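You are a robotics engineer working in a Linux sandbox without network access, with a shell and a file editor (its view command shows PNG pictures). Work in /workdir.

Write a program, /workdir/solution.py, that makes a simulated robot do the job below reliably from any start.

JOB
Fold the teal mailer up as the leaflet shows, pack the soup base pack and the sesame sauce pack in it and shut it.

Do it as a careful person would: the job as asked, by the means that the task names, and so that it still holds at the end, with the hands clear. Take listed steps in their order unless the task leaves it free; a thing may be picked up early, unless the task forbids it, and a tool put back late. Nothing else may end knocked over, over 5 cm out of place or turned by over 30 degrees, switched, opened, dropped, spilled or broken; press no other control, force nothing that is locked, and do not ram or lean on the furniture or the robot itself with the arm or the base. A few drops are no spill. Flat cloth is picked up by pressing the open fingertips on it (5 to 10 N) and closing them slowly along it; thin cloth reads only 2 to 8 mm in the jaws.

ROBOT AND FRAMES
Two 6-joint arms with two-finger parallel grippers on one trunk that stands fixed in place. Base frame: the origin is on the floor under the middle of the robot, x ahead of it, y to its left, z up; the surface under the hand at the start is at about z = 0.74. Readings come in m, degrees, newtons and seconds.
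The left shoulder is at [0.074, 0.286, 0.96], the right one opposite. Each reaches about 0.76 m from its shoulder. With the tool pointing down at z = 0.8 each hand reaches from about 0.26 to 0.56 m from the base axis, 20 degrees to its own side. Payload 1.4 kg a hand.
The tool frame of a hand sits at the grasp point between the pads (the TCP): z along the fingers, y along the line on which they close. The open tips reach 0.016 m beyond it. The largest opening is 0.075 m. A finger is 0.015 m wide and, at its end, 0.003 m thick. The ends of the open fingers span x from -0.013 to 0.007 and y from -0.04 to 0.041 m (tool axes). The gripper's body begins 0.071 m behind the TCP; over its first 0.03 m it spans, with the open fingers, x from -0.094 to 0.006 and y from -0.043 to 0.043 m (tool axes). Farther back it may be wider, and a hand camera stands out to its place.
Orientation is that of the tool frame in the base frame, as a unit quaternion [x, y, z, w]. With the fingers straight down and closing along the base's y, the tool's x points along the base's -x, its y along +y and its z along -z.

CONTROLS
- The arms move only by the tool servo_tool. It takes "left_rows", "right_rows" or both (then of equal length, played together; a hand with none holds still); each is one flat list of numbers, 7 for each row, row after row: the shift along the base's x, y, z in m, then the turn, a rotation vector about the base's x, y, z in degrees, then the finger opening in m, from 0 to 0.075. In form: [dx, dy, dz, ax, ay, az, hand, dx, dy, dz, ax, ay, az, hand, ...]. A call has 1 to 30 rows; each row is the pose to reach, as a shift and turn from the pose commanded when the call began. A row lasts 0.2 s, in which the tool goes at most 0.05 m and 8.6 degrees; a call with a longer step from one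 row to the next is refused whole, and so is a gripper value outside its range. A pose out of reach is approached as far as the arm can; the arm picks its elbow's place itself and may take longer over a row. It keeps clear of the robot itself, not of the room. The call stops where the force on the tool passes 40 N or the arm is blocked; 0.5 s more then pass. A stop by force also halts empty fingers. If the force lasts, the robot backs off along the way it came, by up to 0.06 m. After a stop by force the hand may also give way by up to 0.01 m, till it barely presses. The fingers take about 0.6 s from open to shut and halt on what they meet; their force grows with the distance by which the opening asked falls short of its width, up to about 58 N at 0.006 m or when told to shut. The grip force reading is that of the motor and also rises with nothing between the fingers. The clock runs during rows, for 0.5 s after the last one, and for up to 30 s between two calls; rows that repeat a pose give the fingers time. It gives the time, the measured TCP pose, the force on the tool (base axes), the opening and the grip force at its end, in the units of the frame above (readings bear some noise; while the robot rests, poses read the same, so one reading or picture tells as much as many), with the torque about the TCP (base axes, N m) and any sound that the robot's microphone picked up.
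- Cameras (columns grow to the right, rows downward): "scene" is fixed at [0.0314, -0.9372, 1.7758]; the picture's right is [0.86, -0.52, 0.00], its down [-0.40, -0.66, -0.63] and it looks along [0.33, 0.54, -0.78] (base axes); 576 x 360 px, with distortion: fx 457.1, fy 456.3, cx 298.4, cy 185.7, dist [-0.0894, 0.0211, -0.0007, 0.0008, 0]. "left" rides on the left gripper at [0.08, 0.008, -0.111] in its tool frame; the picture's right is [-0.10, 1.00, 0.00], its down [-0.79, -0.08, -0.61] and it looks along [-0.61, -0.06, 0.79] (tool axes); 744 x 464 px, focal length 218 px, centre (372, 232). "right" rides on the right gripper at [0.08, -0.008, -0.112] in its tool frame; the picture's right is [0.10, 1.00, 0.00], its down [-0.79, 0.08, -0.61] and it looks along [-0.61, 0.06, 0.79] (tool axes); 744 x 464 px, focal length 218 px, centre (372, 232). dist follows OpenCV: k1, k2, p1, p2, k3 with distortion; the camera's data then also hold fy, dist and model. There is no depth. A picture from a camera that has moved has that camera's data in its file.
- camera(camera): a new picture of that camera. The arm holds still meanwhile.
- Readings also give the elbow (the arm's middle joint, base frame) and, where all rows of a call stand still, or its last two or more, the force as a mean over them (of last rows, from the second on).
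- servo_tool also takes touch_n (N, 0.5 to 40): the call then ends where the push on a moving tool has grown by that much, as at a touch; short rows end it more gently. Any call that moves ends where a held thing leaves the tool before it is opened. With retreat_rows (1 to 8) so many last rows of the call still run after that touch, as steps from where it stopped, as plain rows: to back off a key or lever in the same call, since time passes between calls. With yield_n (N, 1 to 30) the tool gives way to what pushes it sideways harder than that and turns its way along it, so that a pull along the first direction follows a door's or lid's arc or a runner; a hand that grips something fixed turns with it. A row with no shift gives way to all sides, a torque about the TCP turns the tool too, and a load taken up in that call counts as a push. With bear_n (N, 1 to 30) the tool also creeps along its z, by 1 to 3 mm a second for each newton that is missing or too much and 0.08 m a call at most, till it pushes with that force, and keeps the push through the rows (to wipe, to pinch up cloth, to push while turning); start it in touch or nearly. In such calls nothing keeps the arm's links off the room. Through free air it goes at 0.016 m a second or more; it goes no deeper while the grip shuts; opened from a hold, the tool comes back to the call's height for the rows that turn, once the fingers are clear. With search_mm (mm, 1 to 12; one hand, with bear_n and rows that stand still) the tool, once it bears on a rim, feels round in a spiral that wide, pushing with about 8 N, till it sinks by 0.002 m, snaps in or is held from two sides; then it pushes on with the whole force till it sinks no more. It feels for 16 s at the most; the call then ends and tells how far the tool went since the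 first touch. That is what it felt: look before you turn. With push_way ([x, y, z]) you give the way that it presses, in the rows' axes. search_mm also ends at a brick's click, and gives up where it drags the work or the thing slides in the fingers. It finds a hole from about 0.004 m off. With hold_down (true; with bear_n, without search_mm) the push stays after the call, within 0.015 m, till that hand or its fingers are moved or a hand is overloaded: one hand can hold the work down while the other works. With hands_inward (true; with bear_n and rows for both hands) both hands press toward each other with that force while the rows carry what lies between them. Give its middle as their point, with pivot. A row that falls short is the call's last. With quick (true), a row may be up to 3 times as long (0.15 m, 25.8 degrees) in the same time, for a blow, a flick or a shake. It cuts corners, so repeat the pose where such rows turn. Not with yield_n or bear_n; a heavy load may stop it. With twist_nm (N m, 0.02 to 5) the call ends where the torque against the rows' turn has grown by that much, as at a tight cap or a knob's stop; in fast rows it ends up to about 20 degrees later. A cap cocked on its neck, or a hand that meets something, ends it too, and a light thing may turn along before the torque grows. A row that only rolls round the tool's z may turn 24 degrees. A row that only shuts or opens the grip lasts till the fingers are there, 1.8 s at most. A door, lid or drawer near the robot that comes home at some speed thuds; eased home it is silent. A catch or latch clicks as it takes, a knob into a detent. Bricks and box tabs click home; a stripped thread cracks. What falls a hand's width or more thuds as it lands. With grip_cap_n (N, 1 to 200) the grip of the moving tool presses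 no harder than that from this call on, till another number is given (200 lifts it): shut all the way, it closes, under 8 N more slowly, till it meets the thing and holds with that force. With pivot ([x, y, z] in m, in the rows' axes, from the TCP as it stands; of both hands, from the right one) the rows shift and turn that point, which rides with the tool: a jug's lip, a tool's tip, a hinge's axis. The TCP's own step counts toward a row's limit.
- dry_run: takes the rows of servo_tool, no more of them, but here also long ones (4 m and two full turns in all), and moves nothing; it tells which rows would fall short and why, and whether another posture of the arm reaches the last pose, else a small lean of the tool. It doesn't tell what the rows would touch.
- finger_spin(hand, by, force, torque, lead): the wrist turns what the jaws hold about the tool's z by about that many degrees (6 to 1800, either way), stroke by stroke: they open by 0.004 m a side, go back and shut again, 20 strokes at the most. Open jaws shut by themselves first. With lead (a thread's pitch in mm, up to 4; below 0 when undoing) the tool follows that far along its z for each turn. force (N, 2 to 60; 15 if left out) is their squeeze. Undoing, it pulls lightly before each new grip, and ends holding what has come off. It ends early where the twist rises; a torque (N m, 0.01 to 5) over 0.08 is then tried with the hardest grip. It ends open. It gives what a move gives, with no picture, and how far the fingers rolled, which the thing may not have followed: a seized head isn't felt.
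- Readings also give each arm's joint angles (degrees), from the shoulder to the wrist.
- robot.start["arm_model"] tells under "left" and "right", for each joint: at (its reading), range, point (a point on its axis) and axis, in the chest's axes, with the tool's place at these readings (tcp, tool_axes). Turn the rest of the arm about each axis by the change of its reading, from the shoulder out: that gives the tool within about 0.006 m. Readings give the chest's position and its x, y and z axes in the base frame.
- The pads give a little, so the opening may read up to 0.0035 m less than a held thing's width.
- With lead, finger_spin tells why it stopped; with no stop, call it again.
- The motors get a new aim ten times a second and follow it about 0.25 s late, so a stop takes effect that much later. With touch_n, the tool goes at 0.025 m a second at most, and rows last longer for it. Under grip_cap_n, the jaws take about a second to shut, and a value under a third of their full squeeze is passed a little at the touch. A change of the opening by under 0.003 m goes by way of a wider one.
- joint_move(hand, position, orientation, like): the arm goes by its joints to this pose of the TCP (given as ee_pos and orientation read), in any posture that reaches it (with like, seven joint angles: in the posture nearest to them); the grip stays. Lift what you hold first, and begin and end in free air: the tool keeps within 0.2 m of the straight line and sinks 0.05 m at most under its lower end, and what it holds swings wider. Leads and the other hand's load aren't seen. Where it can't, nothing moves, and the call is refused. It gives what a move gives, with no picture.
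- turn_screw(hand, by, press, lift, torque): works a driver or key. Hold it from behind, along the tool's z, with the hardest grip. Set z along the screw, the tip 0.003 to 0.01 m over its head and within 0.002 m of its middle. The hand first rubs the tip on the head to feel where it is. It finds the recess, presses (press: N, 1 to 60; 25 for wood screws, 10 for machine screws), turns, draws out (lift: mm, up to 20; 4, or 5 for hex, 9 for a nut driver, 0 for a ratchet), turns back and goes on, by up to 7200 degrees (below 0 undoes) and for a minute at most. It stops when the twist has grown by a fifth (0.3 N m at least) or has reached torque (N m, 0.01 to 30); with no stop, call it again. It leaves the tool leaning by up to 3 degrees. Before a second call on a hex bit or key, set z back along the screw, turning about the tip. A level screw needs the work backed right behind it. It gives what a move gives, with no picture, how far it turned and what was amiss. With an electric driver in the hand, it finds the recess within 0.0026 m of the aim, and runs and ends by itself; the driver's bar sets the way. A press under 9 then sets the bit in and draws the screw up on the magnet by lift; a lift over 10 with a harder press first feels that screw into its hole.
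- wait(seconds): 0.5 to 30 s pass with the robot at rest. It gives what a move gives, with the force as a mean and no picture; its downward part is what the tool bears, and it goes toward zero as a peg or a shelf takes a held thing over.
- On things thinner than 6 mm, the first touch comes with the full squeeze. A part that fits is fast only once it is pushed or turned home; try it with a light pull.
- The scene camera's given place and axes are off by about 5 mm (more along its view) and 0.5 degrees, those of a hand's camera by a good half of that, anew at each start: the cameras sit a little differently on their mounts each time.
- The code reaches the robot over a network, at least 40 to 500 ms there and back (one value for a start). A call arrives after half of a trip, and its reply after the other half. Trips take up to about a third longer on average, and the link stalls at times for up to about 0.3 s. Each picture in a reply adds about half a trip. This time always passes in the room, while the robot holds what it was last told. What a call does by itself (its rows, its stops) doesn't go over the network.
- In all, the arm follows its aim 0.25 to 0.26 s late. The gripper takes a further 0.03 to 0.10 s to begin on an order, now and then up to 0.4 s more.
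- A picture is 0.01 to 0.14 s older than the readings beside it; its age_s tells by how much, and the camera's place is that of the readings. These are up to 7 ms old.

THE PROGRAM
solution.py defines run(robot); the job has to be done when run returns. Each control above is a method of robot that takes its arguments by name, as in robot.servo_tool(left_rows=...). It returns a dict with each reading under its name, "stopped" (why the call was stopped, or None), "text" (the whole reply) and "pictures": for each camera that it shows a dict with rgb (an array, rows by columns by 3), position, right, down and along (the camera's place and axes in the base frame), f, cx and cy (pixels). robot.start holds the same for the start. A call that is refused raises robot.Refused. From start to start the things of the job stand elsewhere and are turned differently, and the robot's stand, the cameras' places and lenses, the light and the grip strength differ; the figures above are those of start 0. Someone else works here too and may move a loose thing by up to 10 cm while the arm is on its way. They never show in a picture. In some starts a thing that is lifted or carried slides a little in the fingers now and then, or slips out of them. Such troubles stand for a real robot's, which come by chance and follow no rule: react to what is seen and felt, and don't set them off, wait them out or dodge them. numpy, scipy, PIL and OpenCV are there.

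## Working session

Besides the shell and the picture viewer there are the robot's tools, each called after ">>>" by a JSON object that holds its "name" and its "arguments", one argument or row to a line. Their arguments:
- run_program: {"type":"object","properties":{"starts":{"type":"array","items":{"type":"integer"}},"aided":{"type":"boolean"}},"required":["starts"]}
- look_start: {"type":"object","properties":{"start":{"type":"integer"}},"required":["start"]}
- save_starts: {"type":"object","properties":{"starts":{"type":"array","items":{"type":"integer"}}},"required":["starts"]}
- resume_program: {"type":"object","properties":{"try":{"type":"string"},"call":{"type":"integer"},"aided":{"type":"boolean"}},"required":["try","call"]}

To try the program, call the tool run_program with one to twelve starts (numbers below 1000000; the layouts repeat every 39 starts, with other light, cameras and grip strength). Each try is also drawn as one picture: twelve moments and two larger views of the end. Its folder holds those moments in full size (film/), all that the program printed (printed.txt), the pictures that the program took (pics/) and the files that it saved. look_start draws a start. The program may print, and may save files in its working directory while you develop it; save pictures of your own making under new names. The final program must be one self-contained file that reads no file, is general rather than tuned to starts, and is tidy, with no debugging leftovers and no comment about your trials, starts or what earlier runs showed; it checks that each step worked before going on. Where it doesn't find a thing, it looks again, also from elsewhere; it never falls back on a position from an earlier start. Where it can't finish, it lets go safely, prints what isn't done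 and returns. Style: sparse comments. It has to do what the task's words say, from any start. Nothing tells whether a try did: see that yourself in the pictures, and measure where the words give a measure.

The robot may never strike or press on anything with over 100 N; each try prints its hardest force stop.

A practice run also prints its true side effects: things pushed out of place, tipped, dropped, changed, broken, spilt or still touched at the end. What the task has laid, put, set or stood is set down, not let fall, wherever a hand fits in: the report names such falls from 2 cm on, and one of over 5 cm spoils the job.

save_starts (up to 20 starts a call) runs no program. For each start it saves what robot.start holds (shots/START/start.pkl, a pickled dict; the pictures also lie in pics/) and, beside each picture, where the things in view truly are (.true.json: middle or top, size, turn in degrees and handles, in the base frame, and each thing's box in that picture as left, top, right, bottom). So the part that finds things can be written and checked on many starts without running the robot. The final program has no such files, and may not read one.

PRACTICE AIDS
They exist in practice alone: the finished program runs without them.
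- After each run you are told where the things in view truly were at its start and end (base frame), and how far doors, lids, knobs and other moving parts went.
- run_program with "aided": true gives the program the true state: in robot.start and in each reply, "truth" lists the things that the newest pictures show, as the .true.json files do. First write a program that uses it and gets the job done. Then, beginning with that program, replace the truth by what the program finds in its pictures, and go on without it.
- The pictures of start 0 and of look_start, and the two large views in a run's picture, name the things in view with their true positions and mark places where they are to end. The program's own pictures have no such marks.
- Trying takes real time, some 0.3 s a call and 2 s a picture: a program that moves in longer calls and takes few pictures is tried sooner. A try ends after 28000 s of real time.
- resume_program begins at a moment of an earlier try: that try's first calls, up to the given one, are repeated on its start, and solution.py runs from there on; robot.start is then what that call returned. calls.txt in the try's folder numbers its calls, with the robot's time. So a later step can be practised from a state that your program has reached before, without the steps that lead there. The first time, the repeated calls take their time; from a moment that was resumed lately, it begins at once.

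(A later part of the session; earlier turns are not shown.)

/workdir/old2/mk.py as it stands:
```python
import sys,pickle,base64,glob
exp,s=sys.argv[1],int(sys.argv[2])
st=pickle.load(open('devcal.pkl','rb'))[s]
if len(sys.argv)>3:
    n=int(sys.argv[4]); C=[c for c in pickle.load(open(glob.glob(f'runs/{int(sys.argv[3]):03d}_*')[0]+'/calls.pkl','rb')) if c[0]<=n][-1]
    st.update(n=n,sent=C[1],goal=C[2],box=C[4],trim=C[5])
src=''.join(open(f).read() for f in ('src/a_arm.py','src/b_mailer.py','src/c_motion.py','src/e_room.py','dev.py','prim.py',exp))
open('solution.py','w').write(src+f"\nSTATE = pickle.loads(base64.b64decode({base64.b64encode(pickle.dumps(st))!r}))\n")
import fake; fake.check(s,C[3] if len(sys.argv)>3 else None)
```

```bash
cd /workdir && cat src/h_folds.py
```

```text
def edgewise(s, tilt, pitch=0.0):
    """Box frame: the jaws close along y, and the hand leans out toward its camera on side s."""
    return rot("x", pitch) @ rot("y", s * tilt) @ facing((0, 0, -1), (s, 0, 0))


def across(s, tilt, pitch=0.0):
    """Box frame: the jaws close along x, the camera is in front, and the hand leans out to side s."""
    return rot("x", pitch) @ rot("y", s * tilt) @ facing((0, 0, -1), (0, -1, 0))


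def on_front(x, fold, height, outside=0.0, tipped=0.0):
    """A point of the front wall, with the floor tipped up about its back crease."""
    return vec(x, WALL_Y, CARD / 2) + rot("x", -tipped) @ (rot("x", -fold) @ (0, -height, -outside) - (0, 2 * WALL_Y, 0))


class Folder(Eyes):
    """The folds. Side s is +1 for the box's right side and the right hand, -1 for the left ones."""

    def __init__(self, robot):
        super().__init__(robot)
        self.locked = set()

    def at(self, tip, R, opening=0.0, finger=0, force=NO_FORCE, torque=NO_FORCE):
        """A pose given in the box frame, by the middle of the fingertips or the tip of one finger (+1 or -1)."""
        B, origin = self.mailer.frame()
        offset = TIP + (0, finger * (opening / 2 + 1.5), 0)
        return Pose(origin + B @ (tip - R @ offset), B @ R, opening, B @ force, B @ torque)

    def front_pad_at(self, point, R, opening, force=NO_FORCE, depth=0.0):
        finger = -np.sign(R[1, 1])
        return self.at(point + R @ (0, 1.5 * finger, depth), R, opening, finger, force)

    def pin(self, hand, x, y, R, force, opening=0.0):
        self.go(hand, self.at((x, y, 22), R, opening))
        self.go(hand, self.eased(hand, self.at((x, y, 5), R, opening, force=(0, 0, -force))), step=9)

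    def pinch(self, hand):
        self.grip(hand, 0, rest=4)
        if not 0.8 < self.opening(hand) < 7:
            raise Failed("the card is not between the fingers")

    def on_wall(self, s, x, tilt, fold, height=28.0, opening=0.0, down=0.0):
        return self.at(on_front(s * x, fold, height), edgewise(s, tilt, 90 - fold), opening, force=(0, 0, -down))

    def take_front(self, s, x, tilt):
        """Pinches the front wall. Returns the hand's pose as a function of the wall's fold."""
        hand, pose, fold = HAND[s], partial(self.on_wall, s, x, tilt), np.clip(self.mailer["front"] + 2, 60, 85)
        self.approach(hand, pose(fold, 85, 40))
        self.go(hand, pose(fold, 28, 28), step=12)
        self.settle(hand)
        self.pinch(hand)
        return pose

    def leave_front(self, s, pose, fold):
        self.go(HAND[s], pose(fold), pose(fold, opening=28), rest=2)
        self.go(HAND[s], pose(fold, 105, 28))

    def drag(self, place):
        """Slides the mailer to a place by its front wall."""
        def slack(s):
            arm, pose = self.arms[HAND[s]], self.on_wall(s, -15, 8, 75, 85)
            return arm.slack(arm.aim(pose))

        s = max(MARK, key=slack)
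        pose = self.take_front(s, -15, 8)
        self.mailer = self.mailer.placed(*place)
        self.go(HAND[s], pose(83), step=15, swing=4)
        self.leave_front(s, pose, 83)

    def raise_front(self):
        """With the back wall pinned, pries the front edge up, pinches it and lays the floor down under it."""
        x, wall, holding = -45, -FRONT_EDGE - WALL_Y, edgewise(1, 15, -14)

        def pry(tipped, push=6.0, lift=1.6, reach=wall, above=0.0, down=0.0):
            R = rot("z", np.interp(tipped, (9, 12), (5, -4))) @ edgewise(
                -1, np.interp(tipped, (3, 9, 25, 44), (-6, 22, 22, 10)), 5 + 0.3 * tipped)
            force = rot("x", -tipped) @ (0, push, min(tipped / 8, lift) - down)
            return self.front_pad_at(on_front(x, 0, reach, 0.5, tipped) + (0, 0, above) + 5 * R[:, 0], R, 66, force)

        def under(tipped, reach=wall, force=NO_FORCE):
            R = edgewise(-1, 0, np.interp(tipped, (12, 30), (22, 30)))
            return self.front_pad_at(on_front(x, 0, reach, 1.5, tipped), R, 60, rot("x", -tipped) @ force, 28)

        def held(tipped, slope, down=0.0):
            return self.front_pad_at(on_front(x, slope - tipped, wall, 0, tipped), edgewise(-1, 0, 90 - slope), 0,
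                                     rot("x", -tipped) @ (0, 0, -down), 28)

        self.enter({"left": pry(0, 0, reach=72, above=70), "right": self.at((x + 10, 98, 80), holding)})
        self.pin("right", x + 10, 98, holding, 18)
        for _ in range(3 * (self.mailer["back"] < 12)):
            self.go("left", pry(0, 0, reach=70, above=40), pry(0, 0, reach=63, above=6), step=15)
            self.settle("left")
            self.go("left", pry(0, 0, reach=62, down=1.5), pry(0, 2, down=2), pry(0, down=2.5), step=5, rest=1)
            self.go("left", *map(pry, (3, 5, 7, 9, 12, 16, 20, 26, 32, 38, 44)))
            if np.linalg.norm(self.miss("left")) < 17:
                self.go("left", pry(32), pry(24, 4, 0.8), pry(18, 3, 0.3), pry(16, 0, 0), pry(16, 0, 0, 72), step=20)
                break
            self.go("left", pry(30, 0, 0, 85))
        self.go("left", under(13, 72), under(13, 60), under(13, force=(0, 3, 0)), step=15)
        self.go("left", *(under(tipped, force=(0, np.interp(tipped, (17, 55), (2.5, 0.3)), 1.3))
                          for tipped in (18, 24, 32, 40, 50, 60)), step=12)
        self.go("left", held(65, 65, -1.3), step=12)
        self.pinch("left")
        self.rise("right", 30)
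        self.go("right", self.at((40, 130, 60), holding), self.at((200, 150, 110), holding))
        beyond = [pose for pose in (held(0, fold, 3) for fold in (100, 105, 110)) if self.reaches("left", [pose], 0)]
        self.go("left", held(50, 68), held(34, 74, 2), held(17, 84, 3), held(0, 95, 3), *beyond, step=10)
        self.wait(20)
        self.go("left", held(0, 80), held(0, 65))
        self.grip("left", 40)
        self.go("left", self.on_wall(-1, -x, 0, 65, 85, 40))
        self.mailer = self.mailer.but(dict(front=63, back=30))

    def crease_front(self):
        """Bends the front wall far over, so that it stays up."""
        pose = self.take_front(1, -15, 8)
        self.go("right", *(pose(fold, down=2.5) for fold in (80, 100, 120, 142)), step=10, swing=5)
        self.wait(25)
        self.go("right", pose(120, down=1.5), pose(100, down=0.5))
        self.leave_front(1, pose, 85)
        self.mailer = self.mailer.but(dict(front=80))

    def raise_back(self):
        """With the left side flap pinned, swings the back wall and the lid far over with a finger."""
        holding, pushing = rot("z", 35) @ edgewise(-1, 42), rot("z", 45) @ edgewise(1, 50)
        start = max(self.mailer["back"], 22)

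        def behind(fold, off=6.0, push=0.0, out=0.0):
            tip = spot("back", (45, 232, -off), {"back": fold}) + (out, out, 0)
            return self.at(tip, pushing, force=push * rot("x", fold)[:, 2])

        self.enter({"left": self.at((-188, 8, 80), holding, 36), "right": behind(max(start, 55), 28, out=70)})
        self.pin("left", -188, 8, holding, 16, 36)
        self.go("right", behind(start, 28, out=50), behind(start, 28))
        self.go("right", *(behind(fold, push=1.1) for fold in np.linspace(start + 2, 148, 12)), step=20)
        self.wait(25)
        self.go("right", *(behind(fold, push=(fold - 80) / 55) for fold in (130, 115, 100, 85)),
                behind(78, 20), behind(78, 20, out=70))
        self.rise("left", 60)
        self.mailer = self.mailer.but(dict(back=77))

    def fold_ears(self, s):
        """Starts each ear of one side with a fingertip, then squeezes both far in between the jaws."""
        hand, holder, holding, R, hinge_y = HAND[s], HAND[-s], edgewise(-s, 20), edgewise(s, 42), 54.5

        def rear(fold, push=1.8, z=13.0, out=0.0):
            tip = s * (EAR_X + 35 * cos(fold) + 3 * sin(fold) + out), hinge_y + 9 * cos(fold) - 35 * sin(fold), z
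            return self.at(tip, across(s, 56), force=(-s * push * sin(fold), -push * cos(fold), 0))

        def near(fold, push=1.8, z=17.0, out=0.0):
            tip = s * (EAR_X + 46.6 * cos(fold) - 8 + out), 46.6 * sin(fold) - hinge_y - 3, z
            return self.at(tip, R, np.interp(fold, (0, 65), (46, 20)), -np.sign(R[1, 1]),
                           (-s * push * sin(fold), push * cos(fold), 0))

        def both(fold, push=0.0):
            opening = min(WIDE, 2 * (hinge_y - 32 * sin(fold)) - 3 + 6 * cos(fold))
            return self.at((s * (EAR_X + 32 * cos(fold) + 5), 0, 17), R, opening, force=(-s * push, 0, 0))

        self.enter({holder: self.at((-s * 45, -10, 80), holding, 36), hand: rear(-25, 0, 70, 55)})
        self.pin(holder, -s * 45, -10, holding, 18, 36)
        self.go(hand, rear(-25, 0, out=35), rear(-25, 0), step=15)
        self.go(hand, rear(0, 0), *map(rear, (15, 30, 45, 60, 75)), step=8)
        self.go(hand, rear(55, 1), rear(40, 0), rear(40, 0, 20, 50), near(-15, 0, 37, 50), near(-15, 0, out=30),
                near(-15, 0), step=15)
        self.go(hand, near(0, 0), *map(near, (15, 30, 45, 60, 66)), step=8)
        self.go(hand, near(50, 1), near(30, 0), near(20, 0), near(20, 0, out=30), self.at((s * 150, 0, 17), R, WIDE),
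                step=15)
        self.go(hand, both(20), both(40, 2), both(60, 3), both(80, 3.5), both(100, 3.5), both(120, 3), both(135, 3),
                both(144, 3), step=6)
        self.wait(10)
        self.go(hand, both(120, 1.5), both(90), self.at((s * 150, 0, 17), R, 45), self.at((s * 150, 0, 90), R, 45),
                step=15)
        self.rise(holder, 100)
        self.mailer = self.mailer.but({"front ear" + MARK[s]: 85, "back ear" + MARK[s]: 85})

    def roll_side(self, s):
        """Lifts the side flap to upright, rolls it over the ears and presses its tab home."""
        hand, holder, y = HAND[s], HAND[-s], -31

        def held(fold, height=28.0, opening=0.0, tipped=0.0, down=0.0):
            if -s in self.locked:
                tip, R = vec(-s * 85, -26, height), across(-s, 0, 20)
            else:
                tip, R = on_front(-35 * s, fold, height), edgewise(-s, 28, 90 - fold)
            tipping, pivot = rot("y", -s * tipped), vec(-s * OUTER_X, 0, 0)
            return self.at(pivot + tipping @ (tip - pivot), tipping @ R, opening, force=(0, 0, -down))

        def prop(fold, x=55.0, off=7.0):
            return self.at(spot("back", (-s * x, 232, -off), {"back": fold}), facing((s, 0.3, -0.35), (0, -1, 0)))

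        def finger(x, z, tilt, opening=0.0, force=(0, 0), pitch=12.0):
            R = across(s, tilt, pitch)
            return self.at((s * x, y, z), R, opening, -s * np.sign(R[0, 1]), (s * force[0], 0, force[1]))

        def lead(wall, rolled, push):
            R, t = folded({"outer+": wall, "top+": rolled / 2, "inner+": rolled / 2})["inner+"]
            (x, _, z), force = R @ (np.interp(wall, (30, 90), (190, 197)), 0, -2) + t, push * R[:, 2]
            return finger(x, z, np.interp(rolled, (20, 90, 130, 160), (45, 15, 5, 1)),
                          np.interp(rolled, (12, 60, 90, 115, 130, 145, 160), (0, 72, 68, 56, 46, 36, 25)),
                          (min(force[0], 0), force[2] if rolled < 90 else np.interp(rolled, (90, 130), (-3, -4.5))),
                          np.interp(wall, (30, 90), (12, 20)))

        self.enter({holder: held(80, 85, 40), hand: finger(245, 60, 45)})
        self.go(holder, held(80, 28, 30), step=12)
        self.settle(holder)
        self.grip(holder, 0, rest=4)
        self.move({holder: [held(88, tipped=7, down=1)], hand: [finger(235, 8, 45)]}, step=15)
        self.go(hand, finger(192, 8, 45), step=15)
        self.move({holder: [held(90), held(90, down=12)], hand: [lead(20, 8, 1.2)]}, step=10)
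        self.go(hand, *(lead(wall, 12, 1.5) for wall in range(30, 91, 10)), step=12)
        self.go(hand, *(lead(90, rolled, 3.2) for rolled in (25, 40, 55, 70, 80)), step=6)
        self.go(holder, held(93), held(93, opening=30), rest=2)
        self.go(holder, held(93, 110, 30), prop(115, 160), prop(100, 200), prop(55, 160, 15), prop(55, off=15))
        self.go(holder, prop(70), prop(80), prop(90), step=15)
        self.go(hand, *(lead(90, rolled, 3) for rolled in (90, 100, 115, 130, 145, 160)), step=6)
        home = self.seat_tab(s, y)
        self.grip(hand, 36 if home else 70, grip_cap_n=200)
        self.rise(hand, 75)
        self.move({holder: [prop(75), prop(75, 170), prop(90, 220)],
                   hand: [self.at((s * 170, y, 130), across(s, 20, 20), WIDE)]})
        if not home:
            raise Failed("the tab did not click")
        self.mailer = self.mailer.but({name + MARK[s]: fold for name, fold in ROLLED.items()})
        self.locked.add(s)

    def seat_tab(self, s, y):
        hand = HAND[s]

        def clamp(tilt, down=0.0, twist=0.0):
            return self.at((s * 85, y, 18), across(s, tilt, 20), force=(0, 0, -down), torque=(0, -s * twist, 0))

        self.heard = ""
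        self.go(hand, clamp(1, 2), rest=4, step=3)
        for tilt in (5, 0, 6):
            if self.opening(hand) > 11:
                self.go(hand, clamp(tilt), rest=2, swing=2)
        if not 7 < self.opening(hand) < 11:
            return False
        self.go(hand, clamp(0, 8), grip_cap_n=20)
        for tilt, twist in ((-3, 0.6), (-6, 0.9), (-9, 1.0), (-12, 1.2), (-15, 1.3), (-18, 1.4)):
            if "click" not in self.heard:
                self.go(hand, clamp(tilt, 10, twist), swing=2)
        self.go(hand, clamp(0))
        return "click" in self.heard

    def hold_box(self, s):
        pose = self.take_front(s, 35, 28)
        self.go(HAND[s], pose(84), pose(84, down=12))
        return pose

    def bend_tuck(self, s=1):
        """Takes the tuck flap loosely between the jaws, from the side, and rolls it over."""
        hand, holding = HAND[s], self.hold_box(-s)

        def fork(fold, opening, out=0.0, twist=0.0, lead=0.0):
            dip, tip = np.interp(fold, (10, 50), (27, 12)), (s * (50 + out), 245 + out / 4, 1.5)
            R = facing((-s * cos(dip), out / 700, -sin(dip)), rot("x", fold + lead)[:, 2])
            return self.at(spot("tuck", tip, dict(back=88, lid=2, tuck=fold)), R, opening, 0, (0, 8 * twist, 0),
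                           (twist, 0, 0))

        self.enter({hand: fork(45, 40, 110)})
        self.go(hand, fork(0, 40, 70))
        self.go(hand, fork(0, 40), step=15)
        self.settle(hand)
        self.grip(hand, 3, rest=4)
        self.go(hand, *(fork(fold, np.interp(fold, (0, 60), (3, 7)), 0, 0.2, min(10, fold / 6))
                        for fold in range(15, 121, 15)), swing=5)
        self.wait(6)
        self.go(hand, fork(100, 11, twist=0.1), fork(72, 16), fork(72, 24), rest=2)
        self.go(hand, fork(72, 24, 70), fork(72, 24, 130))
        self.leave_front(-s, holding, 84)
        self.mailer = self.mailer.but(dict(tuck=73))

    def bend_wing(self, s):
        """Turns the wing forward in a pinch, then squeezes it toward the lid."""
        hand, holding = HAND[s], self.hold_box(-s)
        sideways = rot("z", s * 4) @ facing((-s * cos(20), 0, -sin(20)), (0, 0, 1))

        def turned(fold, opening=0.0, out=0.0, twist=0.0):
            R = rot("z", -s * fold) @ edgewise(s, 60)
            tip = spot("wing+", (103, 166, 1.5), {"back": 88, "wing+": fold}) * (s, 1, 1)
            return self.at(tip - out * R[:, 2], R, opening, torque=(0, 0, -s * twist))

        def squeezed(fold, push=0.0, out=0.0):
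            x, y, z = spot("wing+", (112, 165, -np.interp(fold, (0, 90), (5, 1))), {"back": 90, "wing+": fold})
            return self.at((s * (x + out), y, z), sideways, 52 - y + 0.3 * max(0, 115 - fold),
                           -np.sign(sideways[1, 1]), (-s * push * sin(fold), 0, 0))

        self.enter({hand: turned(0, 40, 90)})
        self.go(hand, turned(0, 40), step=15)
        self.pinch(hand)
        self.go(hand, *(turned(fold, twist=0.13) for fold in (20, 40, 60, 76)), swing=5)
        self.wait(5)
        self.go(hand, turned(60, twist=0.06), turned(40), turned(40, 24), rest=2)
        self.go(hand, turned(40, 24, 60), turned(10, 24, 100), self.at((s * 180, 20, 150), across(s, 60), 40),
                squeezed(20, out=50))
        self.go(hand, squeezed(20), step=15)
        self.go(hand, *(squeezed(fold, np.interp(fold, (38, 80), (0, 3.7)))
                        for fold in (35, 50, 65, 80, 90, 105, 120, 135, 155)), step=6)
        self.wait(10)
        self.go(hand, squeezed(130, 1.5), squeezed(100), self.at((s * 85, 26, 118), sideways, 70), step=8, rest=2)
        self.go(hand, self.at((s * 150, 26, 118), sideways, 70))
        self.leave_front(-s, holding, 84)
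        self.mailer = self.mailer.but({"wing" + MARK[s]: 91})

    def shut_lid(self, s=1):
        """Forks the corner of lid and tuck flap, which bends the flap in, swings both down and presses them home."""
        hand = HAND[s]

        def fork(fold, inset, opening, pitch, moment=0.0, inward=0.0, above=0.0):
            (lid, t), R = folded(dict(back=91, lid=fold))["lid"], edgewise(s, 22, pitch)
            return self.at(lid @ (s * 3, TUCK_Y - inset, -2) + t + (0, 0, above), R, opening, np.sign(R[1, 1]),
                           1000 * moment / (TUCK_Y - LID_Y - inset) * lid[:, 2] - inward * lid[:, 1])

        def swing(fold):
            return fork(fold, np.interp(fold, (0, 30), (13, 19)), 30,
                        fold - np.interp(fold, (0, 30, 60, 76), (9, 20, 22, 27)),
                        np.interp(fold, (0, 14, 60), (0, 0.19, 0.17)), np.interp(fold, (25, 55), (3.3, 1.3)))

        self.approach(hand, fork(-6, 14, 40, 3, above=60))
        self.go(hand, fork(-6, 14, 40, -3, above=32), step=15)
        self.settle(hand)
        self.go(hand, fork(-6, 13, 40, -9, inward=3.3), step=5)
        self.go(hand, *map(swing, (0, 7, 14, 22, 30, 38, 46, 52, 58)), step=8)
        self.go(hand, *map(swing, (64, 70, 76)), step=4)
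        self.go(hand, fork(77, 19, 33, 35, 0.17), fork(80, 19, 33, 10, 0.17), fork(82, 19, 33, -3, 0.17), swing=4)
        self.go(hand, *(self.eased(hand, fork(91, 19, 33, -3, moment)) for moment in (0.25, 0.6, 1.0)), step=5)
        self.wait(10)
        self.go(hand, fork(90, 19, 33, -3), fork(85, 19, 33, -3, above=90), step=10)
        self.mailer = self.mailer.but(dict(back=90, lid=90, tuck=89))


class Rehearsal(Folder):
    """Goes through a fold without moving, to tell where on the table it can be done."""

    def __init__(self, job, fold, ideal):
        vars(self).update(vars(job), goal=dict(job.goal), locked=set(job.locked), mailer=job.mailer.placed(*ideal))
        self.ideal, self.card, self.poses = ideal, np.concatenate(self.mailer.polygons()), {}
        fold(self)

    def move(self, paths, **_):
        for name, path in paths.items():
            self.poses.setdefault(name, []).extend(path)
            self.goal[name] = path[-1]

    def enter(self, poses, **_):
        self.move({name: [pose] for name, pose in poses.items()})

    def approach(self, name, pose, **_):
        self.go(name, pose)

    def miss(self, name):
        return np.zeros(3)

    def succeed(self, *_):
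        return True

    settle = wait = pinch = seat_tab = succeed

    def margins(self, z, yaw):
        """For each place, the least slack of a joint or, at 3 mm a degree, of the room on the table."""
        turned, margins = spin(yaw - self.ideal[1])[:, None], []

        def moved(points):
            return raised(z[:, None] + turned * (flatten(points) - self.ideal[0]), points[:, 2])

        def clear(points):
            return Floorplan.read(self.table.clear, flatten(moved(points)) - 0.45 * points[:, 2])

        room = [clear(self.card) - 10, Floorplan.read(self.table.on_table, z[:, None]) - 40]
        for name, poses in self.poses.items():
            arm, (p, R, _, force, _) = self.arms[name], map(np.array, zip(*poses))
            q = arm.solve(moved(p), raised(turned[..., None] * (R[:, 0] + 1j * R[:, 1]), R[:, 2]).swapaxes(-1, -2))
            margins.append(arm.slack(q + [arm.aim(pose) for pose in poses] - arm.solve(p, R)))
            tips, hand = p + R @ TIP, np.concatenate([part for pose in poses[::2] for part in arm.parts(pose)[:5]])
            low = hand[hand[:, 2] < 135]
            bearing = np.r_[tips[force[:, 2] < -8], hand[hand[:, 2] < 4]]
            room += [moved(low[ConvexHull(low[:, :2]).vertices])[..., 0] - SHELF - 8,
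                     clear(hand[ConvexHull(hand).vertices]) - 10,
                     Floorplan.read(self.table.on_table, flatten(moved(bearing))) - 8]
        return np.concatenate(margins + [part / 3 for part in room], 1).min(1)

    def better_place(self, place):
        """A place to which the mailer should be moved first, or None."""
        x, y, yaw = np.mgrid[-70:71:10, -80:61:10, -18:19:3].reshape(3, -1)
        z, yaw = np.r_[place[0], self.ideal[0] + x + 1j * y], np.r_[place[1], self.ideal[1] + yaw]
        margins = self.margins(z, yaw)
        best = np.argmax(np.minimum(margins, 12) - np.hypot(np.abs(z - self.ideal[0]) / 25, wrap(yaw - self.ideal[1]) / 8))
        return (z[best], yaw[best]) if margins[0] < min(4, margins[best] - 3) else None
```

```bash
cd /workdir && cat src/i_table.py src/j_job.py
```

```text
Grasp = namedtuple("Grasp", "hand flip tilt")


def over(z, height, R, opening=0.0, push=0j, down=0.0):
    return tip_at((z.real, z.imag, height), R, opening, (push.real, push.imag, -down))


def nearer_hand(z):
    return "left" if z.imag > 0 else "right"


def taking(pack, grasp, height, opening=0.0):
    """The pose of a hand that takes the pack across its width and leans along it."""
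    yaw = pack.yaw + grasp.flip
    place = pack.place - spin(yaw) * np.interp(grasp.tilt, (-22, -10, 20, 42), (-15, 0, 0, 22))
    return over(place, height, rot("z", yaw) @ rot("y", -grasp.tilt) @ DOWN, opening)


class Mover(Folder):
    """Moves the packs and the flat blank about on the table."""

    PARKED, LOW = -350, 34

    def __init__(self, robot):
        super().__init__(robot)
        self.table, self.packs = None, {}

    def obstacles(self):
        points = [super().obstacles(), *(dots([raised(corners(pack), PACK_SIZE[2])]) for pack in self.packs.values())]
        if self.table:
            rim = Floorplan.cells()[self.table.clear == Floorplan.CELL][::4]
            points.append(raised(rim, 60))
        return np.concatenate(points)

    def peek(self, z, swing):
        """A view of a table point from well above."""
        hand = nearer_hand(z)
        seat, bearing = flatten(self.arms[hand].seat), self.bearing(hand, z)
        distance, tilt = (np.interp(abs(z - seat), (200, 450, 700), values) for values in ((270, 370, 500), (-12, 0, 25)))
        place = seat + distance * spin(bearing)
        R = rot("z", bearing + swing) @ rot("y", -tilt) @ DOWN
        self.approach(hand, over(complex(max(place.real, 260), place.imag), 200, R, WIDE), rest=1)
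        return self.view(hand)

    def find_packs(self):
        """Searches the table for the packs whose place is not known."""
        for shift in (0, -110, 110):
            lost = [name for name in PACK_IS_YELLOW if name not in self.packs]
            if lost:
                views = self.survey(shift)
                self.table = self.table or Floorplan(views, self.mailer)
            for name in lost:
                pack, whole = find_pack(views, name)
                for swing in (0, 40, -40):
                    if pack and not whole:
                        pack, whole = find_pack([self.peek(pack.place, swing)], name)
                if whole:
                    self.packs[name] = pack
        if len(self.packs) < len(PACK_IS_YELLOW):
            raise Failed("a pack is nowhere to be seen")

    def bearing(self, hand, z):
        return np.angle(z - flatten(self.arms[hand].seat), deg=True)

    def from_packs(self, but=None):
        return Floorplan.distance(Floorplan.cover(corners(pack) for name, pack in self.packs.items() if name != but))

    def fits(self, hand, pose, from_packs):
        """Whether the hand gets down to this pose clear of the table, the robot, the clutter and the other pack."""
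        arm = self.arms[hand]
        if not self.reaches(hand, [pose, pose._replace(p=pose.p + (0, 0, 85))], 3):
            return False
        parts = arm.parts(arm.joints(pose), pose.opening)
        body, tips = np.concatenate(parts[2:5]), pose.p + block((-6, 0, 4), (14, pose.opening / 2 + 7, 12)) @ pose.R.T
        points = np.r_[body, tips]
        z, height = flatten(points), points[:, 2]
        return (body[:, 2].min() > 6 and z[height < 140].real.min() > 170
                and Floorplan.read(self.table.clear, z - 0.45 * height).min() > 8
                and Floorplan.read(from_packs, z[height < 24]).min() > 0)

    def grasps(self, hand, pack, from_packs, tilts=(8, 0, 20, -10, 30, -22, 42, -34)):
        options = (Grasp(hand, flip, tilt) for tilt in tilts for flip in
                   sorted((0, 180), key=lambda flip: abs(wrap(pack.yaw + flip - self.bearing(hand, pack.place)))))
        return (grasp for grasp in options if self.fits(hand, taking(pack, grasp, 5, WIDE), from_packs))

    def places(self, hand, from_packs):
        """Where the right hand may park a pack, or where the left one may leave it for the right; best first."""
        z, polygons = Floorplan.cells(), [flatten(polygon) for polygon in self.mailer.polygons()]
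        margins = [self.table.on_table - 55, self.table.clear - 70, from_packs - 70, z.real - 250]
        for name in {hand, "right"}:
            margins.append(115 - np.abs(np.abs(z - flatten(self.arms[name].seat)) - 385))
        if hand == "right":
            margins += [Floorplan.distance(Floorplan.cover(polygons)) - 90, self.PARKED - 30 - z.imag]
        else:
            margins.append(Floorplan.distance(Floorplan.cover(polygons[:1])) - 35)
        score = np.minimum(np.min(margins, 0), 25) - 0.05 * np.abs(z - (420 - 450j if hand == "right" else 380))
        for _ in range(6):
            place = z.flat[score.argmax()]
            score[np.abs(z - place) < 25] = -np.inf
            yield from (Pack(place, self.bearing(hand, place) + swing) for swing in (0, 45, -45, 90))

    def pick(self, name, grasp):
        """Looks at the pack from close above, then takes it."""
        hand, expected = grasp.hand, self.packs.pop(name)
        self.approach(hand, taking(expected, grasp, 90, WIDE), rest=1)
        pack, whole = find_pack([self.view(hand)], name)
        if not whole or abs(pack.place - expected.place) > 20 or abs(wrap(pack.yaw - expected.yaw, 180)) > 12:
            raise Failed(f"the {name} is not where it was")
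        pack = pack._replace(yaw=expected.yaw + wrap(pack.yaw - expected.yaw, 180))
        self.go(hand, taking(pack, grasp, 32, WIDE))
        self.settle(hand)
        self.go(hand, taking(pack, grasp, 5, WIDE), step=10)
        self.grip(hand, 0, rest=5, grip_cap_n=12)
        self.carrying = True
        self.carry(hand, taking(pack, grasp, self.LOW))

    def carry(self, hand, *poses, step=20.0):
        for pose in poses:
            if abs(self.opening(hand) - PACK_SIZE[1]) > 8:
                raise Failed("the pack is not between the fingers")
            self.go(hand, pose, step=step)

    def let_go(self, hand, opening):
        self.carry(hand, self.goal[hand])
        self.carrying = False
        self.grip(hand, opening, grip_cap_n=200)

    def finger(self, hand, z, height, push=0j, down=0.0):
        """The pose of a shut hand that works on the table with its fingertips."""
        bearing = self.bearing(hand, z)
        lean = np.interp(abs(z - flatten(self.arms[hand].seat)), (400, 550, 680), (0, 24, 51))
        roll = np.clip(-90 * SIDE[hand] - np.interp(z.real, (290, 360), (bearing, 0)), -105, 105)
        return over(z, height, rot("z", bearing) @ rot("y", -lean) @ rot("z", roll) @ DOWN, 0.0, push, down)

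    def rake(self, name):
        """Draws a pack that no hand can take toward the nearer arm."""
        pack = self.packs.pop(name)
        hand = nearer_hand(pack.place)
        finger, out = partial(self.finger, hand), spin(self.bearing(hand, pack.place))
        beyond = ((corners(pack) - pack.place) / out).real.max() + 22
        start = next((z for z in pack.place + out * np.arange(beyond, -35, -4)
                      if self.reaches(hand, [finger(z, 3, down=3)], 0) and Floorplan.read(self.table.clear, z) > 25), None)
        if start is None or reach(start) < 500:
            raise Failed(f"no hand can get at the {name}")
        self.approach(hand, finger(start - 80 * out, 70))
        self.go(hand, finger(start, 32))
        self.go(hand, finger(start, 3, down=3), finger(start - 120 * out, 3, -3 * out, 3), step=8)
        self.go(hand, finger(start - 115 * out, 5), finger(start - 115 * out, 80))

    def put_down(self, name, place, grasp):
        hand = grasp.hand
        self.carry(hand, taking(place, grasp, self.LOW))
        self.carry(hand, taking(place, grasp, 5), step=8)
        self.let_go(hand, WIDE)
        self.go(hand, taking(place, grasp, 90, WIDE), rest=2)
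        pack, whole = find_pack([self.view(hand)], name)
        if whole:
            self.packs[name] = pack

    def ferry(self, name):
        """Takes the pack one stage toward the free part of the table on the right."""
        from_packs = self.from_packs(name)
        for hand in ("right", "left"):
            for grasp in self.grasps(hand, self.packs[name], from_packs):
                for place in self.places(hand, from_packs):
                    for putting in self.grasps(hand, place, from_packs, [grasp.tilt]):
                        self.pick(name, grasp)
                        return self.put_down(name, place, putting)
        self.rake(name)

    def pack_in(self, name, level):
        def inside(x, y, z, pitch=9.0, opening=0.0):
            return self.at((x, y, z), edgewise(1, grasp.tilt, pitch), opening)

        grasp = next(self.grasps("right", self.packs[name], self.from_packs(name), (8, 0, 20)), None)
        if not grasp:
            return self.ferry(name)
        self.pick(name, grasp)
        self.carry("right", inside(220, -25, self.LOW, 0), inside(160, -20, 80), inside(0, -13, 78))
        self.carry("right", inside(0, 3, 11 + PACK_SIZE[2] * level), step=8)
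        self.let_go("right", 62)
        self.go("right", inside(0, -13, 75, opening=62), inside(0, -30, 100, opening=62))

    def shove(self, track):
        hand = nearer_hand(track.mean())
        finger, ways = partial(self.finger, hand), np.gradient(track) / np.abs(np.gradient(track))
        self.approach(hand, finger(track[0], 35))
        self.go(hand, finger(track[0], 0, down=2), step=8)
        self.go(hand, *(finger(z, 0, 2 * way, 2) for z, way in zip(track[1:], ways[1:])), step=11)
        short = np.clip(-(flatten(self.miss(hand)) / ways[-1]).real, 0, 15)
        self.go(hand, finger(track[-1] + short * ways[-1], 0, 2 * ways[-1], 2), step=8, rest=2)
        self.go(hand, finger(track[-1] - 6 * ways[-1], 1), finger(track[-1] - 6 * ways[-1], 60))


class Job(Mover):
    """The steps in their order, each repeated until the pictures show that it is done."""

    # Good places for the mailer: at first turned so that the arms face its front and back, later its sides.
    SLANTED, SQUARE = (360 - 25j, -134), (380 - 38j, -95)

    def __init__(self, robot):
        super().__init__(robot)
        self.packed, self.undone = [], ""

    def back_off(self):
        """Lets go of what the hands press or pinch, and draws them back."""
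        self.carrying = False
        for name in SIDE:
            try:
                p, R, opening = self.goal[name][:3]
                self.go(name, Pose(p, R, opening), Pose(p, R, min(WIDE, self.opening(name) + 30)), rest=3, grip_cap_n=200)
                self.go(name, Pose(p - 70 * R[:, 2], R, self.goal[name].opening))
            except (Failed, self.robot.Refused):
                continue

    def until(self, what, done, action, check=None, tries=5):
        self.undone = what
        for _ in range(tries):
            for part in filter(None, (action, check)) if not done() else ():
                try:
                    part()
                except (Failed, self.robot.Refused) as trouble:
                    print(f"Trying to {what}: {trouble}")
                    self.back_off()
        if not done():
            raise Failed("it did not work in several tries")

    def find_mailer(self):
        self.mailer, share = find_blank(self.survey(self.random.uniform(-60, 60)))
        if share < 0.4:
            raise Failed("no flat blank is in sight")
        self.calibrate()

    def shove_blank(self, place):
        """The first push of a plan that takes the flat blank to a place. Returns whether there is one."""
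        start, goal = ((z, spin(yaw)) for z, yaw in (self.mailer.place(), place))
        for z, e, (shifts, turns, track) in Shoves(self.table, map(corners, self.packs.values())).search(start, goal):
            self.shove(z + e * track)
            self.mailer = self.mailer.placed(z + e * shifts[-1], np.angle(e * turns[-1], deg=True))
            return True
        return False

    def unparked(self):
        return [name for name in PACK_IS_YELLOW if name not in self.packs or self.packs[name].place.imag > self.PARKED]

    def park_pack(self):
        self.find_packs()
        for name in sorted(self.unparked(), key=lambda name: abs(self.packs[name].place + 300j))[:1]:
            self.ferry(name)

    def better_place(self, fold, ideal):
        return Rehearsal(self, fold, ideal).better_place(self.mailer.place())

    def fold(self, what, fold, ideal, done, ranges):
        """One fold of the mailer, which is first moved if the hands cannot do it where it is."""
        def action():
            place = self.better_place(fold, ideal)
            if place and self.mailer["front"] > 45:
                self.drag(place)
                self.look_all(ranges)
            elif place and self.shove_blank(place):
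                return
            fold(self)

        self.until(what, done, action, partial(self.look_all, ranges))

    def look_all(self, ranges):
        walls = (80, 95) if self.locked else (0, 100)
        self.look(dict(back=walls, front=walls, **ranges))

    def past(self, angle, *names):
        return lambda: all(self.mailer[name] > angle for name in names)

    def pack(self, name):
        def action():
            self.find_packs()
            self.pack_in(name, len(self.packed))

        def done():
            pack, whole = find_pack(self.views, name, CARD + PACK_SIZE[2] * len(self.packed))
            if whole and abs(pack.place - self.mailer.place()[0]) < 35:
                self.packs[name] = pack
                return True

        self.until(f"put the {name} in", done, action, partial(self.look_all, {}))
        self.packed.append(name)

    def prepare(self):
        self.until("find the mailer", lambda: self.rounds, self.find_mailer, partial(self.look, {}, 1), 3)

    def clear(self):
        self.until("set the packs aside", lambda: not self.unparked(), self.park_pack, tries=16)

    def bring(self):
        arrived = []

        def action():
            place = self.better_place(Folder.raise_front, self.SLANTED)
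            if not place or not self.shove_blank(place):
                arrived.append(place)

        self.look({}, 1)
        self.until("bring the blank between the arms", lambda: arrived, action, partial(self.look, {}, 1), 30)

    def tune(self):
        self.until("calibrate the arms", lambda: self.rounds[1:], self.calibrate, partial(self.look, {}), 3)

    def front(self):
        self.fold("raise the front wall", Folder.raise_front, self.SLANTED, self.past(45, "front"), {})

    def crease(self):
        self.fold("crease the front wall", Folder.crease_front, self.SLANTED, self.past(72, "front"), {})

    def back(self):
        self.fold("raise the back wall", Folder.raise_back, self.SLANTED, self.past(58, "back"), {})

    def ears(self, s):
        ears = dict.fromkeys(("front ear" + MARK[s], "back ear" + MARK[s]), (0, 110))
        self.fold("fold the ears in", partial(Folder.fold_ears, s=s), self.SQUARE, self.past(65, *ears), ears)

    def side(self, s):
        self.fold("roll the side walls over", partial(Folder.roll_side, s=s), self.SQUARE, lambda: s in self.locked,
                  {name + MARK[s]: (0, 100) for name in ("outer", "top", "inner")})

    def tuck(self):
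        self.fold("bend the tuck flap", Folder.bend_tuck, self.SQUARE, self.past(60, "tuck"), dict(tuck=(0, 110)))

    def wing(self, s):
        wing = {"wing" + MARK[s]: (0, 120)}
        self.fold("bend the wings", partial(Folder.bend_wing, s=s), self.SQUARE, self.past(78, *wing), wing)

    def shut(self):
        self.fold("shut the lid", Folder.shut_lid, self.SQUARE, self.past(84, "lid"), dict(lid=(0, 92)))

    def steps(self):
        return [self.prepare, self.clear, self.bring, self.tune, self.front, self.crease, self.back,
                *(partial(step, s) for step in (self.ears, self.side) for s in MARK),
                *(partial(self.pack, name) for name in PACK_IS_YELLOW), self.tuck,
                *(partial(self.wing, s) for s in MARK), self.shut]


def run(robot):
    job = Job(robot)
    try:
        for step in job.steps():
            step()
    except (Failed, robot.Refused) as trouble:
        job.back_off()
        print(f"Not done: could not {job.undone} ({trouble}); the steps after that are left undone too.")
    else:
        print("The mailer is folded, packed and shut.")
```

```bash
cd /workdir && cat dev.py dry.py mk.py ed.py
```

```text
import base64, pickle, traceback, zlib, time as _time
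np.set_printoptions(suppress=True, precision=1, linewidth=200)
LOG, LOOKS, SNAPS, CALLS = [], [], [], []
def say(*a, **k):
    with open('log.txt', 'a') as f: f.write(' '.join(map(str, a)) + '\n')
print = lambda *a: say('  PRINT', *a)
NAMES = {'front wall': 'front', 'back wall': 'back', 'lid': 'lid', 'tuck flap': 'tuck'}
for w, m in (('right', '+'), ('left', '-')): NAMES.update({f'{w} front ear': 'front ear' + m, f'{w} back ear': 'back ear' + m, f'{w} lid wing': 'wing' + m, f'{w} outer wall': 'outer' + m, f'{w} wall top': 'top' + m, f'{w} inner wall': 'inner' + m})
def short(k): return ''.join(w[0] for w in k.split()) + k[-1] if ' ' in k else k[0] + k[-1] if k[-1] in '+-' else k[:2]
def true_state(things):
    T = {t['name']: t for t in things or []}; m = Mailer()
    if 'teal mailer' in T:
        t = T['teal mailer']; A = [(0, 0)]; Bb = [t['centre'][:2]]
        for n, xy in (('back wall', (0, 51.5)), ('front wall', (0, -51.5)), ('left outer wall', (-88.5, 0)), ('right outer wall', (88.5, 0))):
            if 'teal mailer ' + n in T: A.append(xy); Bb.append(T['teal mailer ' + n]['pivot'][:2])
        a = np.array(A) @ [1, 1j]; c = np.array(Bb) @ [1000, 1000j]
        z = ((c - c.mean()) * np.conj(a - a.mean())).sum() + 3300 * np.exp(1j * np.radians(t['yaw'])); z /= abs(z); o = c.mean() - z * a.mean()
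        m.update(x=o.real, y=o.imag, yaw=np.angle(z, deg=True), tilt=t['tilt'])
    for n, t in T.items():
        if n[12:] in NAMES and 'now' in t: m[NAMES[n[12:]]] = t['now']
    return m, {n[:4]: (round(1000 * t['centre'][0]), round(1000 * t['centre'][1]), round(1000 * t['centre'][2] - 740), round(t['yaw']), t['tilt']) for n, t in T.items() if n.endswith('pack') and 'goal' not in n}
class Spy:
    def __init__(s, robot): s.r = robot; s.start = robot.start; s.Refused = robot.Refused; s.last = robot.start; s.n = STATE.get('n', 0); s.truth = robot.start.get('truth')
    def __getattr__(s, name):
        def call(**kw):
            s.n += 1; r = getattr(s.r, name)(**kw); s.truth = r.get('truth')
            if name == 'camera':
                c = dict(r['pictures'][kw['camera']]); c['rgb'] = cv2.imencode('.png', np.asarray(c['rgb'], np.uint8))[1]
                LOG.append([kw['camera'], c, s.truth, {k: v for k, v in s.last.items() if k not in ('pictures', 'truth', 'text')}, s.n])
            elif name != 'dry_run':
                s.last = r
                extra = [l for l in r['text'].split('\n') if l and not l.startswith(('time', 'left_', 'right_', 'chest', 'stops so far', 'left joints', 'right joints'))]
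                if extra: say('  !!', s.n, str(extra)[:230])
            return r
        return call
class Quit(Exception): pass
class Dev(Job):
    def send(s, batch, options):
        ok = Job.send(s, batch, options)
        import sys; f = sys._getframe(1); chain = []
        while f and len(chain) < 2:
            if f.f_code.co_name not in ('move', 'go', 'grip', 'wrapped', 'carry'): chain.append(f'{f.f_code.co_name}:{f.f_lineno}')
            f = f.f_back
        CALLS.append(dict(n=s.robot.n, at=chain, hands=list(batch), goal={k: tuple(v) for k, v in s.goal.items()}, pose={k: tuple(s.pose(k)) for k in SIDE}, reply={k: v for k, v in s.reply.items() if k not in ('pictures', 'truth')}, truth=[dict(t) for t in true_state(s.robot.truth)], mailer=dict(s.mailer), gauge=s.__dict__.get('gauge')))
        return ok
    def view(s, name):
        v = Job.view(s, name); LOG[-1].append({h: a.errors.copy() for h, a in s.arms.items()}); return v
    def look(s, ranges, pairs=2):
        k, before, t0 = len(LOG), dict(s.mailer), _time.process_time(); fit = s.tracker.fit; got = []
        s.tracker.fit = lambda *a, **kw: (got.append(fit(*a, **kw)), got[-1])[1]
        try: Job.look(s, ranges, pairs)
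        finally:
            del s.tracker.fit
            T, P = true_state([t for l in LOG[k:] for t in l[2] or []]); m = s.mailer
            if 'x' in T:
                if s.__dict__.get('gauged') != len(s.rounds):
                    g = spin(m['yaw'] - T['yaw']); s.gauge = complex(m['x'], m['y']) - g * complex(T['x'], T['y']), g; s.gauged = len(s.rounds)
                    say('  gauge %.1f %.1f %.1f' % (m['x'] - T['x'], m['y'] - T['y'], m['yaw'] - T['yaw']))
                z = s.gauge[0] + s.gauge[1] * complex(T['x'], T['y']); T.update(x=z.real, y=z.imag, yaw=T['yaw'] + np.angle(s.gauge[1], deg=True))
            LOOKS.append(dict(pics=range(k, len(LOG)), before=before, ranges=ranges, fit=dict(m), truth=dict(T), n=s.robot.n, what=s.undone))
            folds = ' '.join(f"{short(k)}={m[k]:.0f}" + (f"({T[k]:.0f})" if k in T and abs(T[k] - m[k]) > 3 else '') for k in PANELS if (abs(m[k]) > 4 or abs(T[k]) > 4) and not (k[-1] in [MARK[x] for x in s.locked] and 'wing' not in k and k not in ranges))
            err = (m['x'] - T['x'], m['y'] - T['y'], wrap(m['yaw'] - T['yaw'])) if 'x' in T else (0, 0, 0)
            say(f"  look{len(LOOKS) - 1} {s.robot.n} ({m['x']:.0f},{m['y']:.0f},{m['yaw']:.0f})", 'err(%.1f,%.1f,%.1f)' % err if T else '', folds, 'q', *[f'{g[1]:.2f}' for g in got], f"tilt{T['tilt']}" if T['tilt'] else '')
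            if OPT.get('rescue') and T and (max(map(abs, err)) > 5 or any(abs(T[k] - m[k]) > 14 for k in ranges if k in T)):
                say('  RESCUE'); T.pop('tilt', 0); s.mailer = m.but(T)
    def adjust(s, rounds):
        e, m = Job.adjust(s, rounds); say('  misfit', len(m), '%.1f %.1f' % (np.median(m), m.max())); return e, m
    def snapshot(s, k):
        d = {n: v for n, v in s.__dict__.items() if n not in ('robot', 'reply', 'tracker', 'arms', 'views', 'table', 'sent', 'goal', 'mailer', 'packs')}; d['rounds'] = [(dict(m), x) for m, x in s.rounds]
        SNAPS.append(pickle.dumps(dict(n=s.robot.n, step=k, d=d, errors={h: a.errors for h, a in s.arms.items()}, table=s.table and {n: np.float16(v) for n, v in s.table.__dict__.items()}, sent={h: tuple(v) for h, v in s.sent.items()}, goal={h: tuple(v) for h, v in s.goal.items()}, mailer=dict(s.mailer), packs={n: tuple(p) for n, p in s.packs.items()})))
def _wrap(name):
    def wrapped(s, *a, **k):
        fmt = lambda x: '(' + ','.join(map(fmt, x)) + ')' if isinstance(x, tuple) else fmt((x[0], x[-1])) if isinstance(x, np.ndarray) else x[:5] if isinstance(x, str) else f'{x:.0f}'
        if name not in ('put_down', 'back_off', 'pick'): s.snapshot(s.k)
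        say(s.robot.n, name, *map(fmt, a), true_state(s.robot.truth)[1] or '' if name in ('pick', 'rake', 'bend_tuck') else '', fmt(s.packs[a[0]]) if name in ('pick', 'rake') else '')
        return getattr(Job, name)(s, *a, **k)
    setattr(Dev, name, wrapped)
for _n in 'calibrate pick put_down rake shove drag raise_front crease_front raise_back fold_ears roll_side pack_in bend_tuck bend_wing shut_lid back_off'.split(): _wrap(_n)
def run(robot):
    robot = Spy(robot)
    try:
        if 'left_ee_pos' not in robot.start: robot.start = robot.wait(seconds=0.5)
        b = Dev(robot); b.k = 0
        if STATE:
            b.__dict__.update(STATE['d']); b.mailer = Mailer(STATE['mailer']); b.rounds = [(Mailer(m), x) for m, x in b.rounds]; b.packs = {n: Pack(*p) for n, p in STATE['packs'].items()}
            for h in SIDE: b.arms[h].errors = STATE['errors'][h]; b.sent[h] = Pose(*STATE['sent'][h]); b.goal[h] = Pose(*STATE['goal'][h])
            if STATE['table']: b.table = Floorplan.__new__(Floorplan); b.table.__dict__.update({n: np.float32(v) for n, v in STATE['table'].items()})
        if 'main' in globals(): main(b)
        for k, step in list(enumerate(b.steps()))[STATE.get('step', 0):OPT.get('stop')]:
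            b.k = k; step()
        say('DONE', robot.n, 'time', robot.last['time'], 'cpu %.0f' % _time.process_time())
    except Quit: pass
    except Failed as e: say('FAILED', robot.n, b.undone, e)
    except Exception: say('EXC', *[l.strip()[:170] + '\n' for l in traceback.format_exc().split('\n') if l.strip(' ~^')][-9:])
    finally: pickle.dump(dict(log=LOG, looks=LOOKS), open('log.pkl', 'wb')); pickle.dump(dict(snaps=SNAPS, calls=CALLS), open('calls.pkl', 'wb'))
"""Kinematic dry run with perfect vision, with an audit of transit moves."""
from src0 import *
import os
old=open('old2/dev.py').read(); exec(old[old.index('def cloud'):old.index('def audit')]+old[old.index('def balls'):old.index('def mark')]+old[old.index('def panel_gap'):])
from scipy.spatial.distance import cdist
class R0:
    class Refused(Exception): pass
    start=start(0)
class Dry(Job):
    audit=True
    def __init__(s): Job.__init__(s,R0); s.low={}; s.rows_=0; s.ncalls=0
    def send(s,batch,options):
        f=sys._getframe(1); chain=[]
        while f and len(chain)<2:
            if f.f_code.co_name not in ('move','go','grip','carry'): chain.append(f.f_code.co_name)
            f=f.f_back
        n=len(next(iter(batch.values()))); s.rows_+=n; s.ncalls+=1; s.heard='click'
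        key=s.undone[:14]+':'+'<'.join(chain)
        def low(k,v,lim):
            if v<lim: L=s.low.setdefault(key,{}); L[k]=min(L.get(k,999),round(v))
        for i in range(n):
            for h in batch: s.sent[h],s.goal[h]=batch[h][i]
            if not s.audit: continue
            K={h:balls(s.arms[h],s.arms[h].solve(*s.goal[h][:2]),s.goal[h].opening) for h in SIDE}; B,o=s.mailer.frame()
            for h in batch:
                X,r=K[h]; low(h[0]+'slack',s.arms[h].slack(s.arms[h].aim(s.goal[h])),1); low(h[0]+'x',(X[:,0]-r)[X[:,2]-r<135].min(initial=999),178)
                if chain[0] in ('enter','park','survey','pack_in','pick') and s.mailer['front']:
                    for k,v in panel_gap((X-o)@B,s.mailer,PANELS,r).items(): low(h[0]+':'+k,v,14)
            (X,r),(Y,t)=K.values(); low('gap',(cdist(X,Y)-r[:,None]-t).min(),16)
        return True
    def settle(s,h): pass
    def miss(s,h): return np.zeros(3)
    def wait(s,t): pass
    def opening(s,h): return {'seat_tab':8,'carry':52}.get(sys._getframe(1).f_code.co_name,2)
    def view(s,h): return None
    def calibrate(s): s.rounds.append(0)
    def back_off(s): raise
def simulate(b,first=1,last=None):
    b.tracker.fit=lambda v,m,r,wide:(m,1)
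    def find_pack(views,name,base=0):
        L=sys._getframe(1).f_locals
        if base: return Pack(b.mailer.place()[0],0),name not in b.packs or abs(b.packs[name].place-b.mailer.place()[0])<1
        return L.get('expected') or L.get('place') or raked[name],True
    raked={}; ev=[]; sys.modules["src0"].find_pack=find_pack
    for n in 'pick put_down rake shove'.split():
        def w(*a,n=n):
            if n=='rake': p=b.packs[a[0]]; raked[a[0]]=p._replace(place=p.place-90*spin(b.bearing('left' if p.place.imag>0 else 'right',p.place)))
            ev.append({'pick':lambda:f' {a[1].hand[0]}{a[1].tilt}','put_down':lambda:f'>{a[1].place:.0f}','rake':lambda:' RAKE','shove':lambda:'.'}[n]()); return getattr(Job,n)(b,*a)
        setattr(b,n,w)
    def bp(fold,ideal):
        R=Rehearsal(b,fold,ideal); p=R.better_place(b.mailer.place()); m=lambda p:R.margins(np.array([p[0]]),np.array([p[1]]))[0]
        if 'bring' not in b.undone or not p or not ev[-1]=='.': ev.append(f' [{m(b.mailer.place()):.0f}'+(f'>{m(p):.0f}@{p[0]:.0f},{p[1]:.0f}]' if p else ']'))
        return p
    b.better_place=bp; b.park(*SIDE); b.low={}
    try:
        for st in b.steps()[first:last]: st()
    except Failed as e: ev.append(f' FAILED {b.undone} {e}')
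    return ''.join(ev)
def setup(s):
    b=Dry(); b.rounds=[0]; T=truth(s%39); new=[d for d in sorted(glob.glob('runs/*')) if int(d[5:8])>=72 and int(d.split('start')[1])%39==s and os.path.exists(d+'/log.txt') and '8 calib' in open(d+'/log.txt').read()[:9]]
    if new:
        D=pickle.load(open(new[-1]+'/log.pkl','rb')); k=D['looks'][0]['pics'][-1]+1; L=D['log'][k:k+5]; views=list(map(view_of,L)); b.mailer=Mailer(D['looks'][0]['fit'])
        for h in SIDE: b.arms[h].errors=L[0][5][h]
    else:
        d=f'runs/070_start{s}/'; L=pickle.load(open(d+'log.pkl','rb')); C=pickle.load(open(d+'cal.pkl','rb')); b.mailer=Mailer(C['mailer'])
        for h in SIDE: b.arms[h].errors=C['errors'][h]
        views=[mkview(b.arms,l[1],l[2],l[3]) for l in L[-5:]]
    b.table=Floorplan(views,b.mailer)
    b.packs={n:Pack(complex(*T[n]['centre'][:2])*1000,T[n]['yaw']) for n in PACK_IS_YELLOW}
    return b
if __name__=='__main__':
  for s in map(int,sys.argv[2:]):
    b=setup(s); t=time.time(); print(s,simulate(b,1,int(sys.argv[1])),b.place,b.ncalls,b.rows_,round(time.time()-t))
    for k,v in b.low.items(): print('   ',k,*[f'{a}={c}' for a,c in v.items()])
"""mk.py [key=value ...] [from=RUN:CALL] [x=file] | final"""
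import sys,glob,pickle,zlib,base64
src=''.join(open(f).read() for f in sorted(glob.glob('src/*.py')))
if sys.argv[1:]!=['final']:
    opt=dict(a.split('=') for a in sys.argv[1:]); state='{}'
    if 'from' in opt:
        r,n=opt.pop('from').split(':'); d=glob.glob(f'runs/{r}*')[0] if '_' not in r else 'runs/'+r.replace('_','_start')
        S=[s for s in pickle.load(open(d+'/calls.pkl','rb'))['snaps'] if pickle.loads(s)['n']==int(n)][0]
        state=f"pickle.loads(zlib.decompress(base64.b64decode({base64.b64encode(zlib.compress(S))!r})))"; print(d,n)
    extra=open(opt.pop('x')).read() if 'x' in opt else ''
    src+=open('dev.py').read()+extra+f"\nOPT = { {k:int(v) for k,v in opt.items()} }\nSTATE = {state}\n"
open('solution.py','w').write(src); exec(compile(src,'solution.py','exec'),{})
def sub(f,*pairs):
    s=open(f).read()
    for a,b in zip(pairs[::2],pairs[1::2]):
        assert s.count(a)==1,(s.count(a),a); s=s.replace(a,b)
    open(f,'w').write(s)
def cut(f,a,b,new):
    s=open(f).read(); i=s.index(a); j=s.index(b,i+1) if b else len(s); open(f,'w').write(s[:i]+new+s[j:])
```

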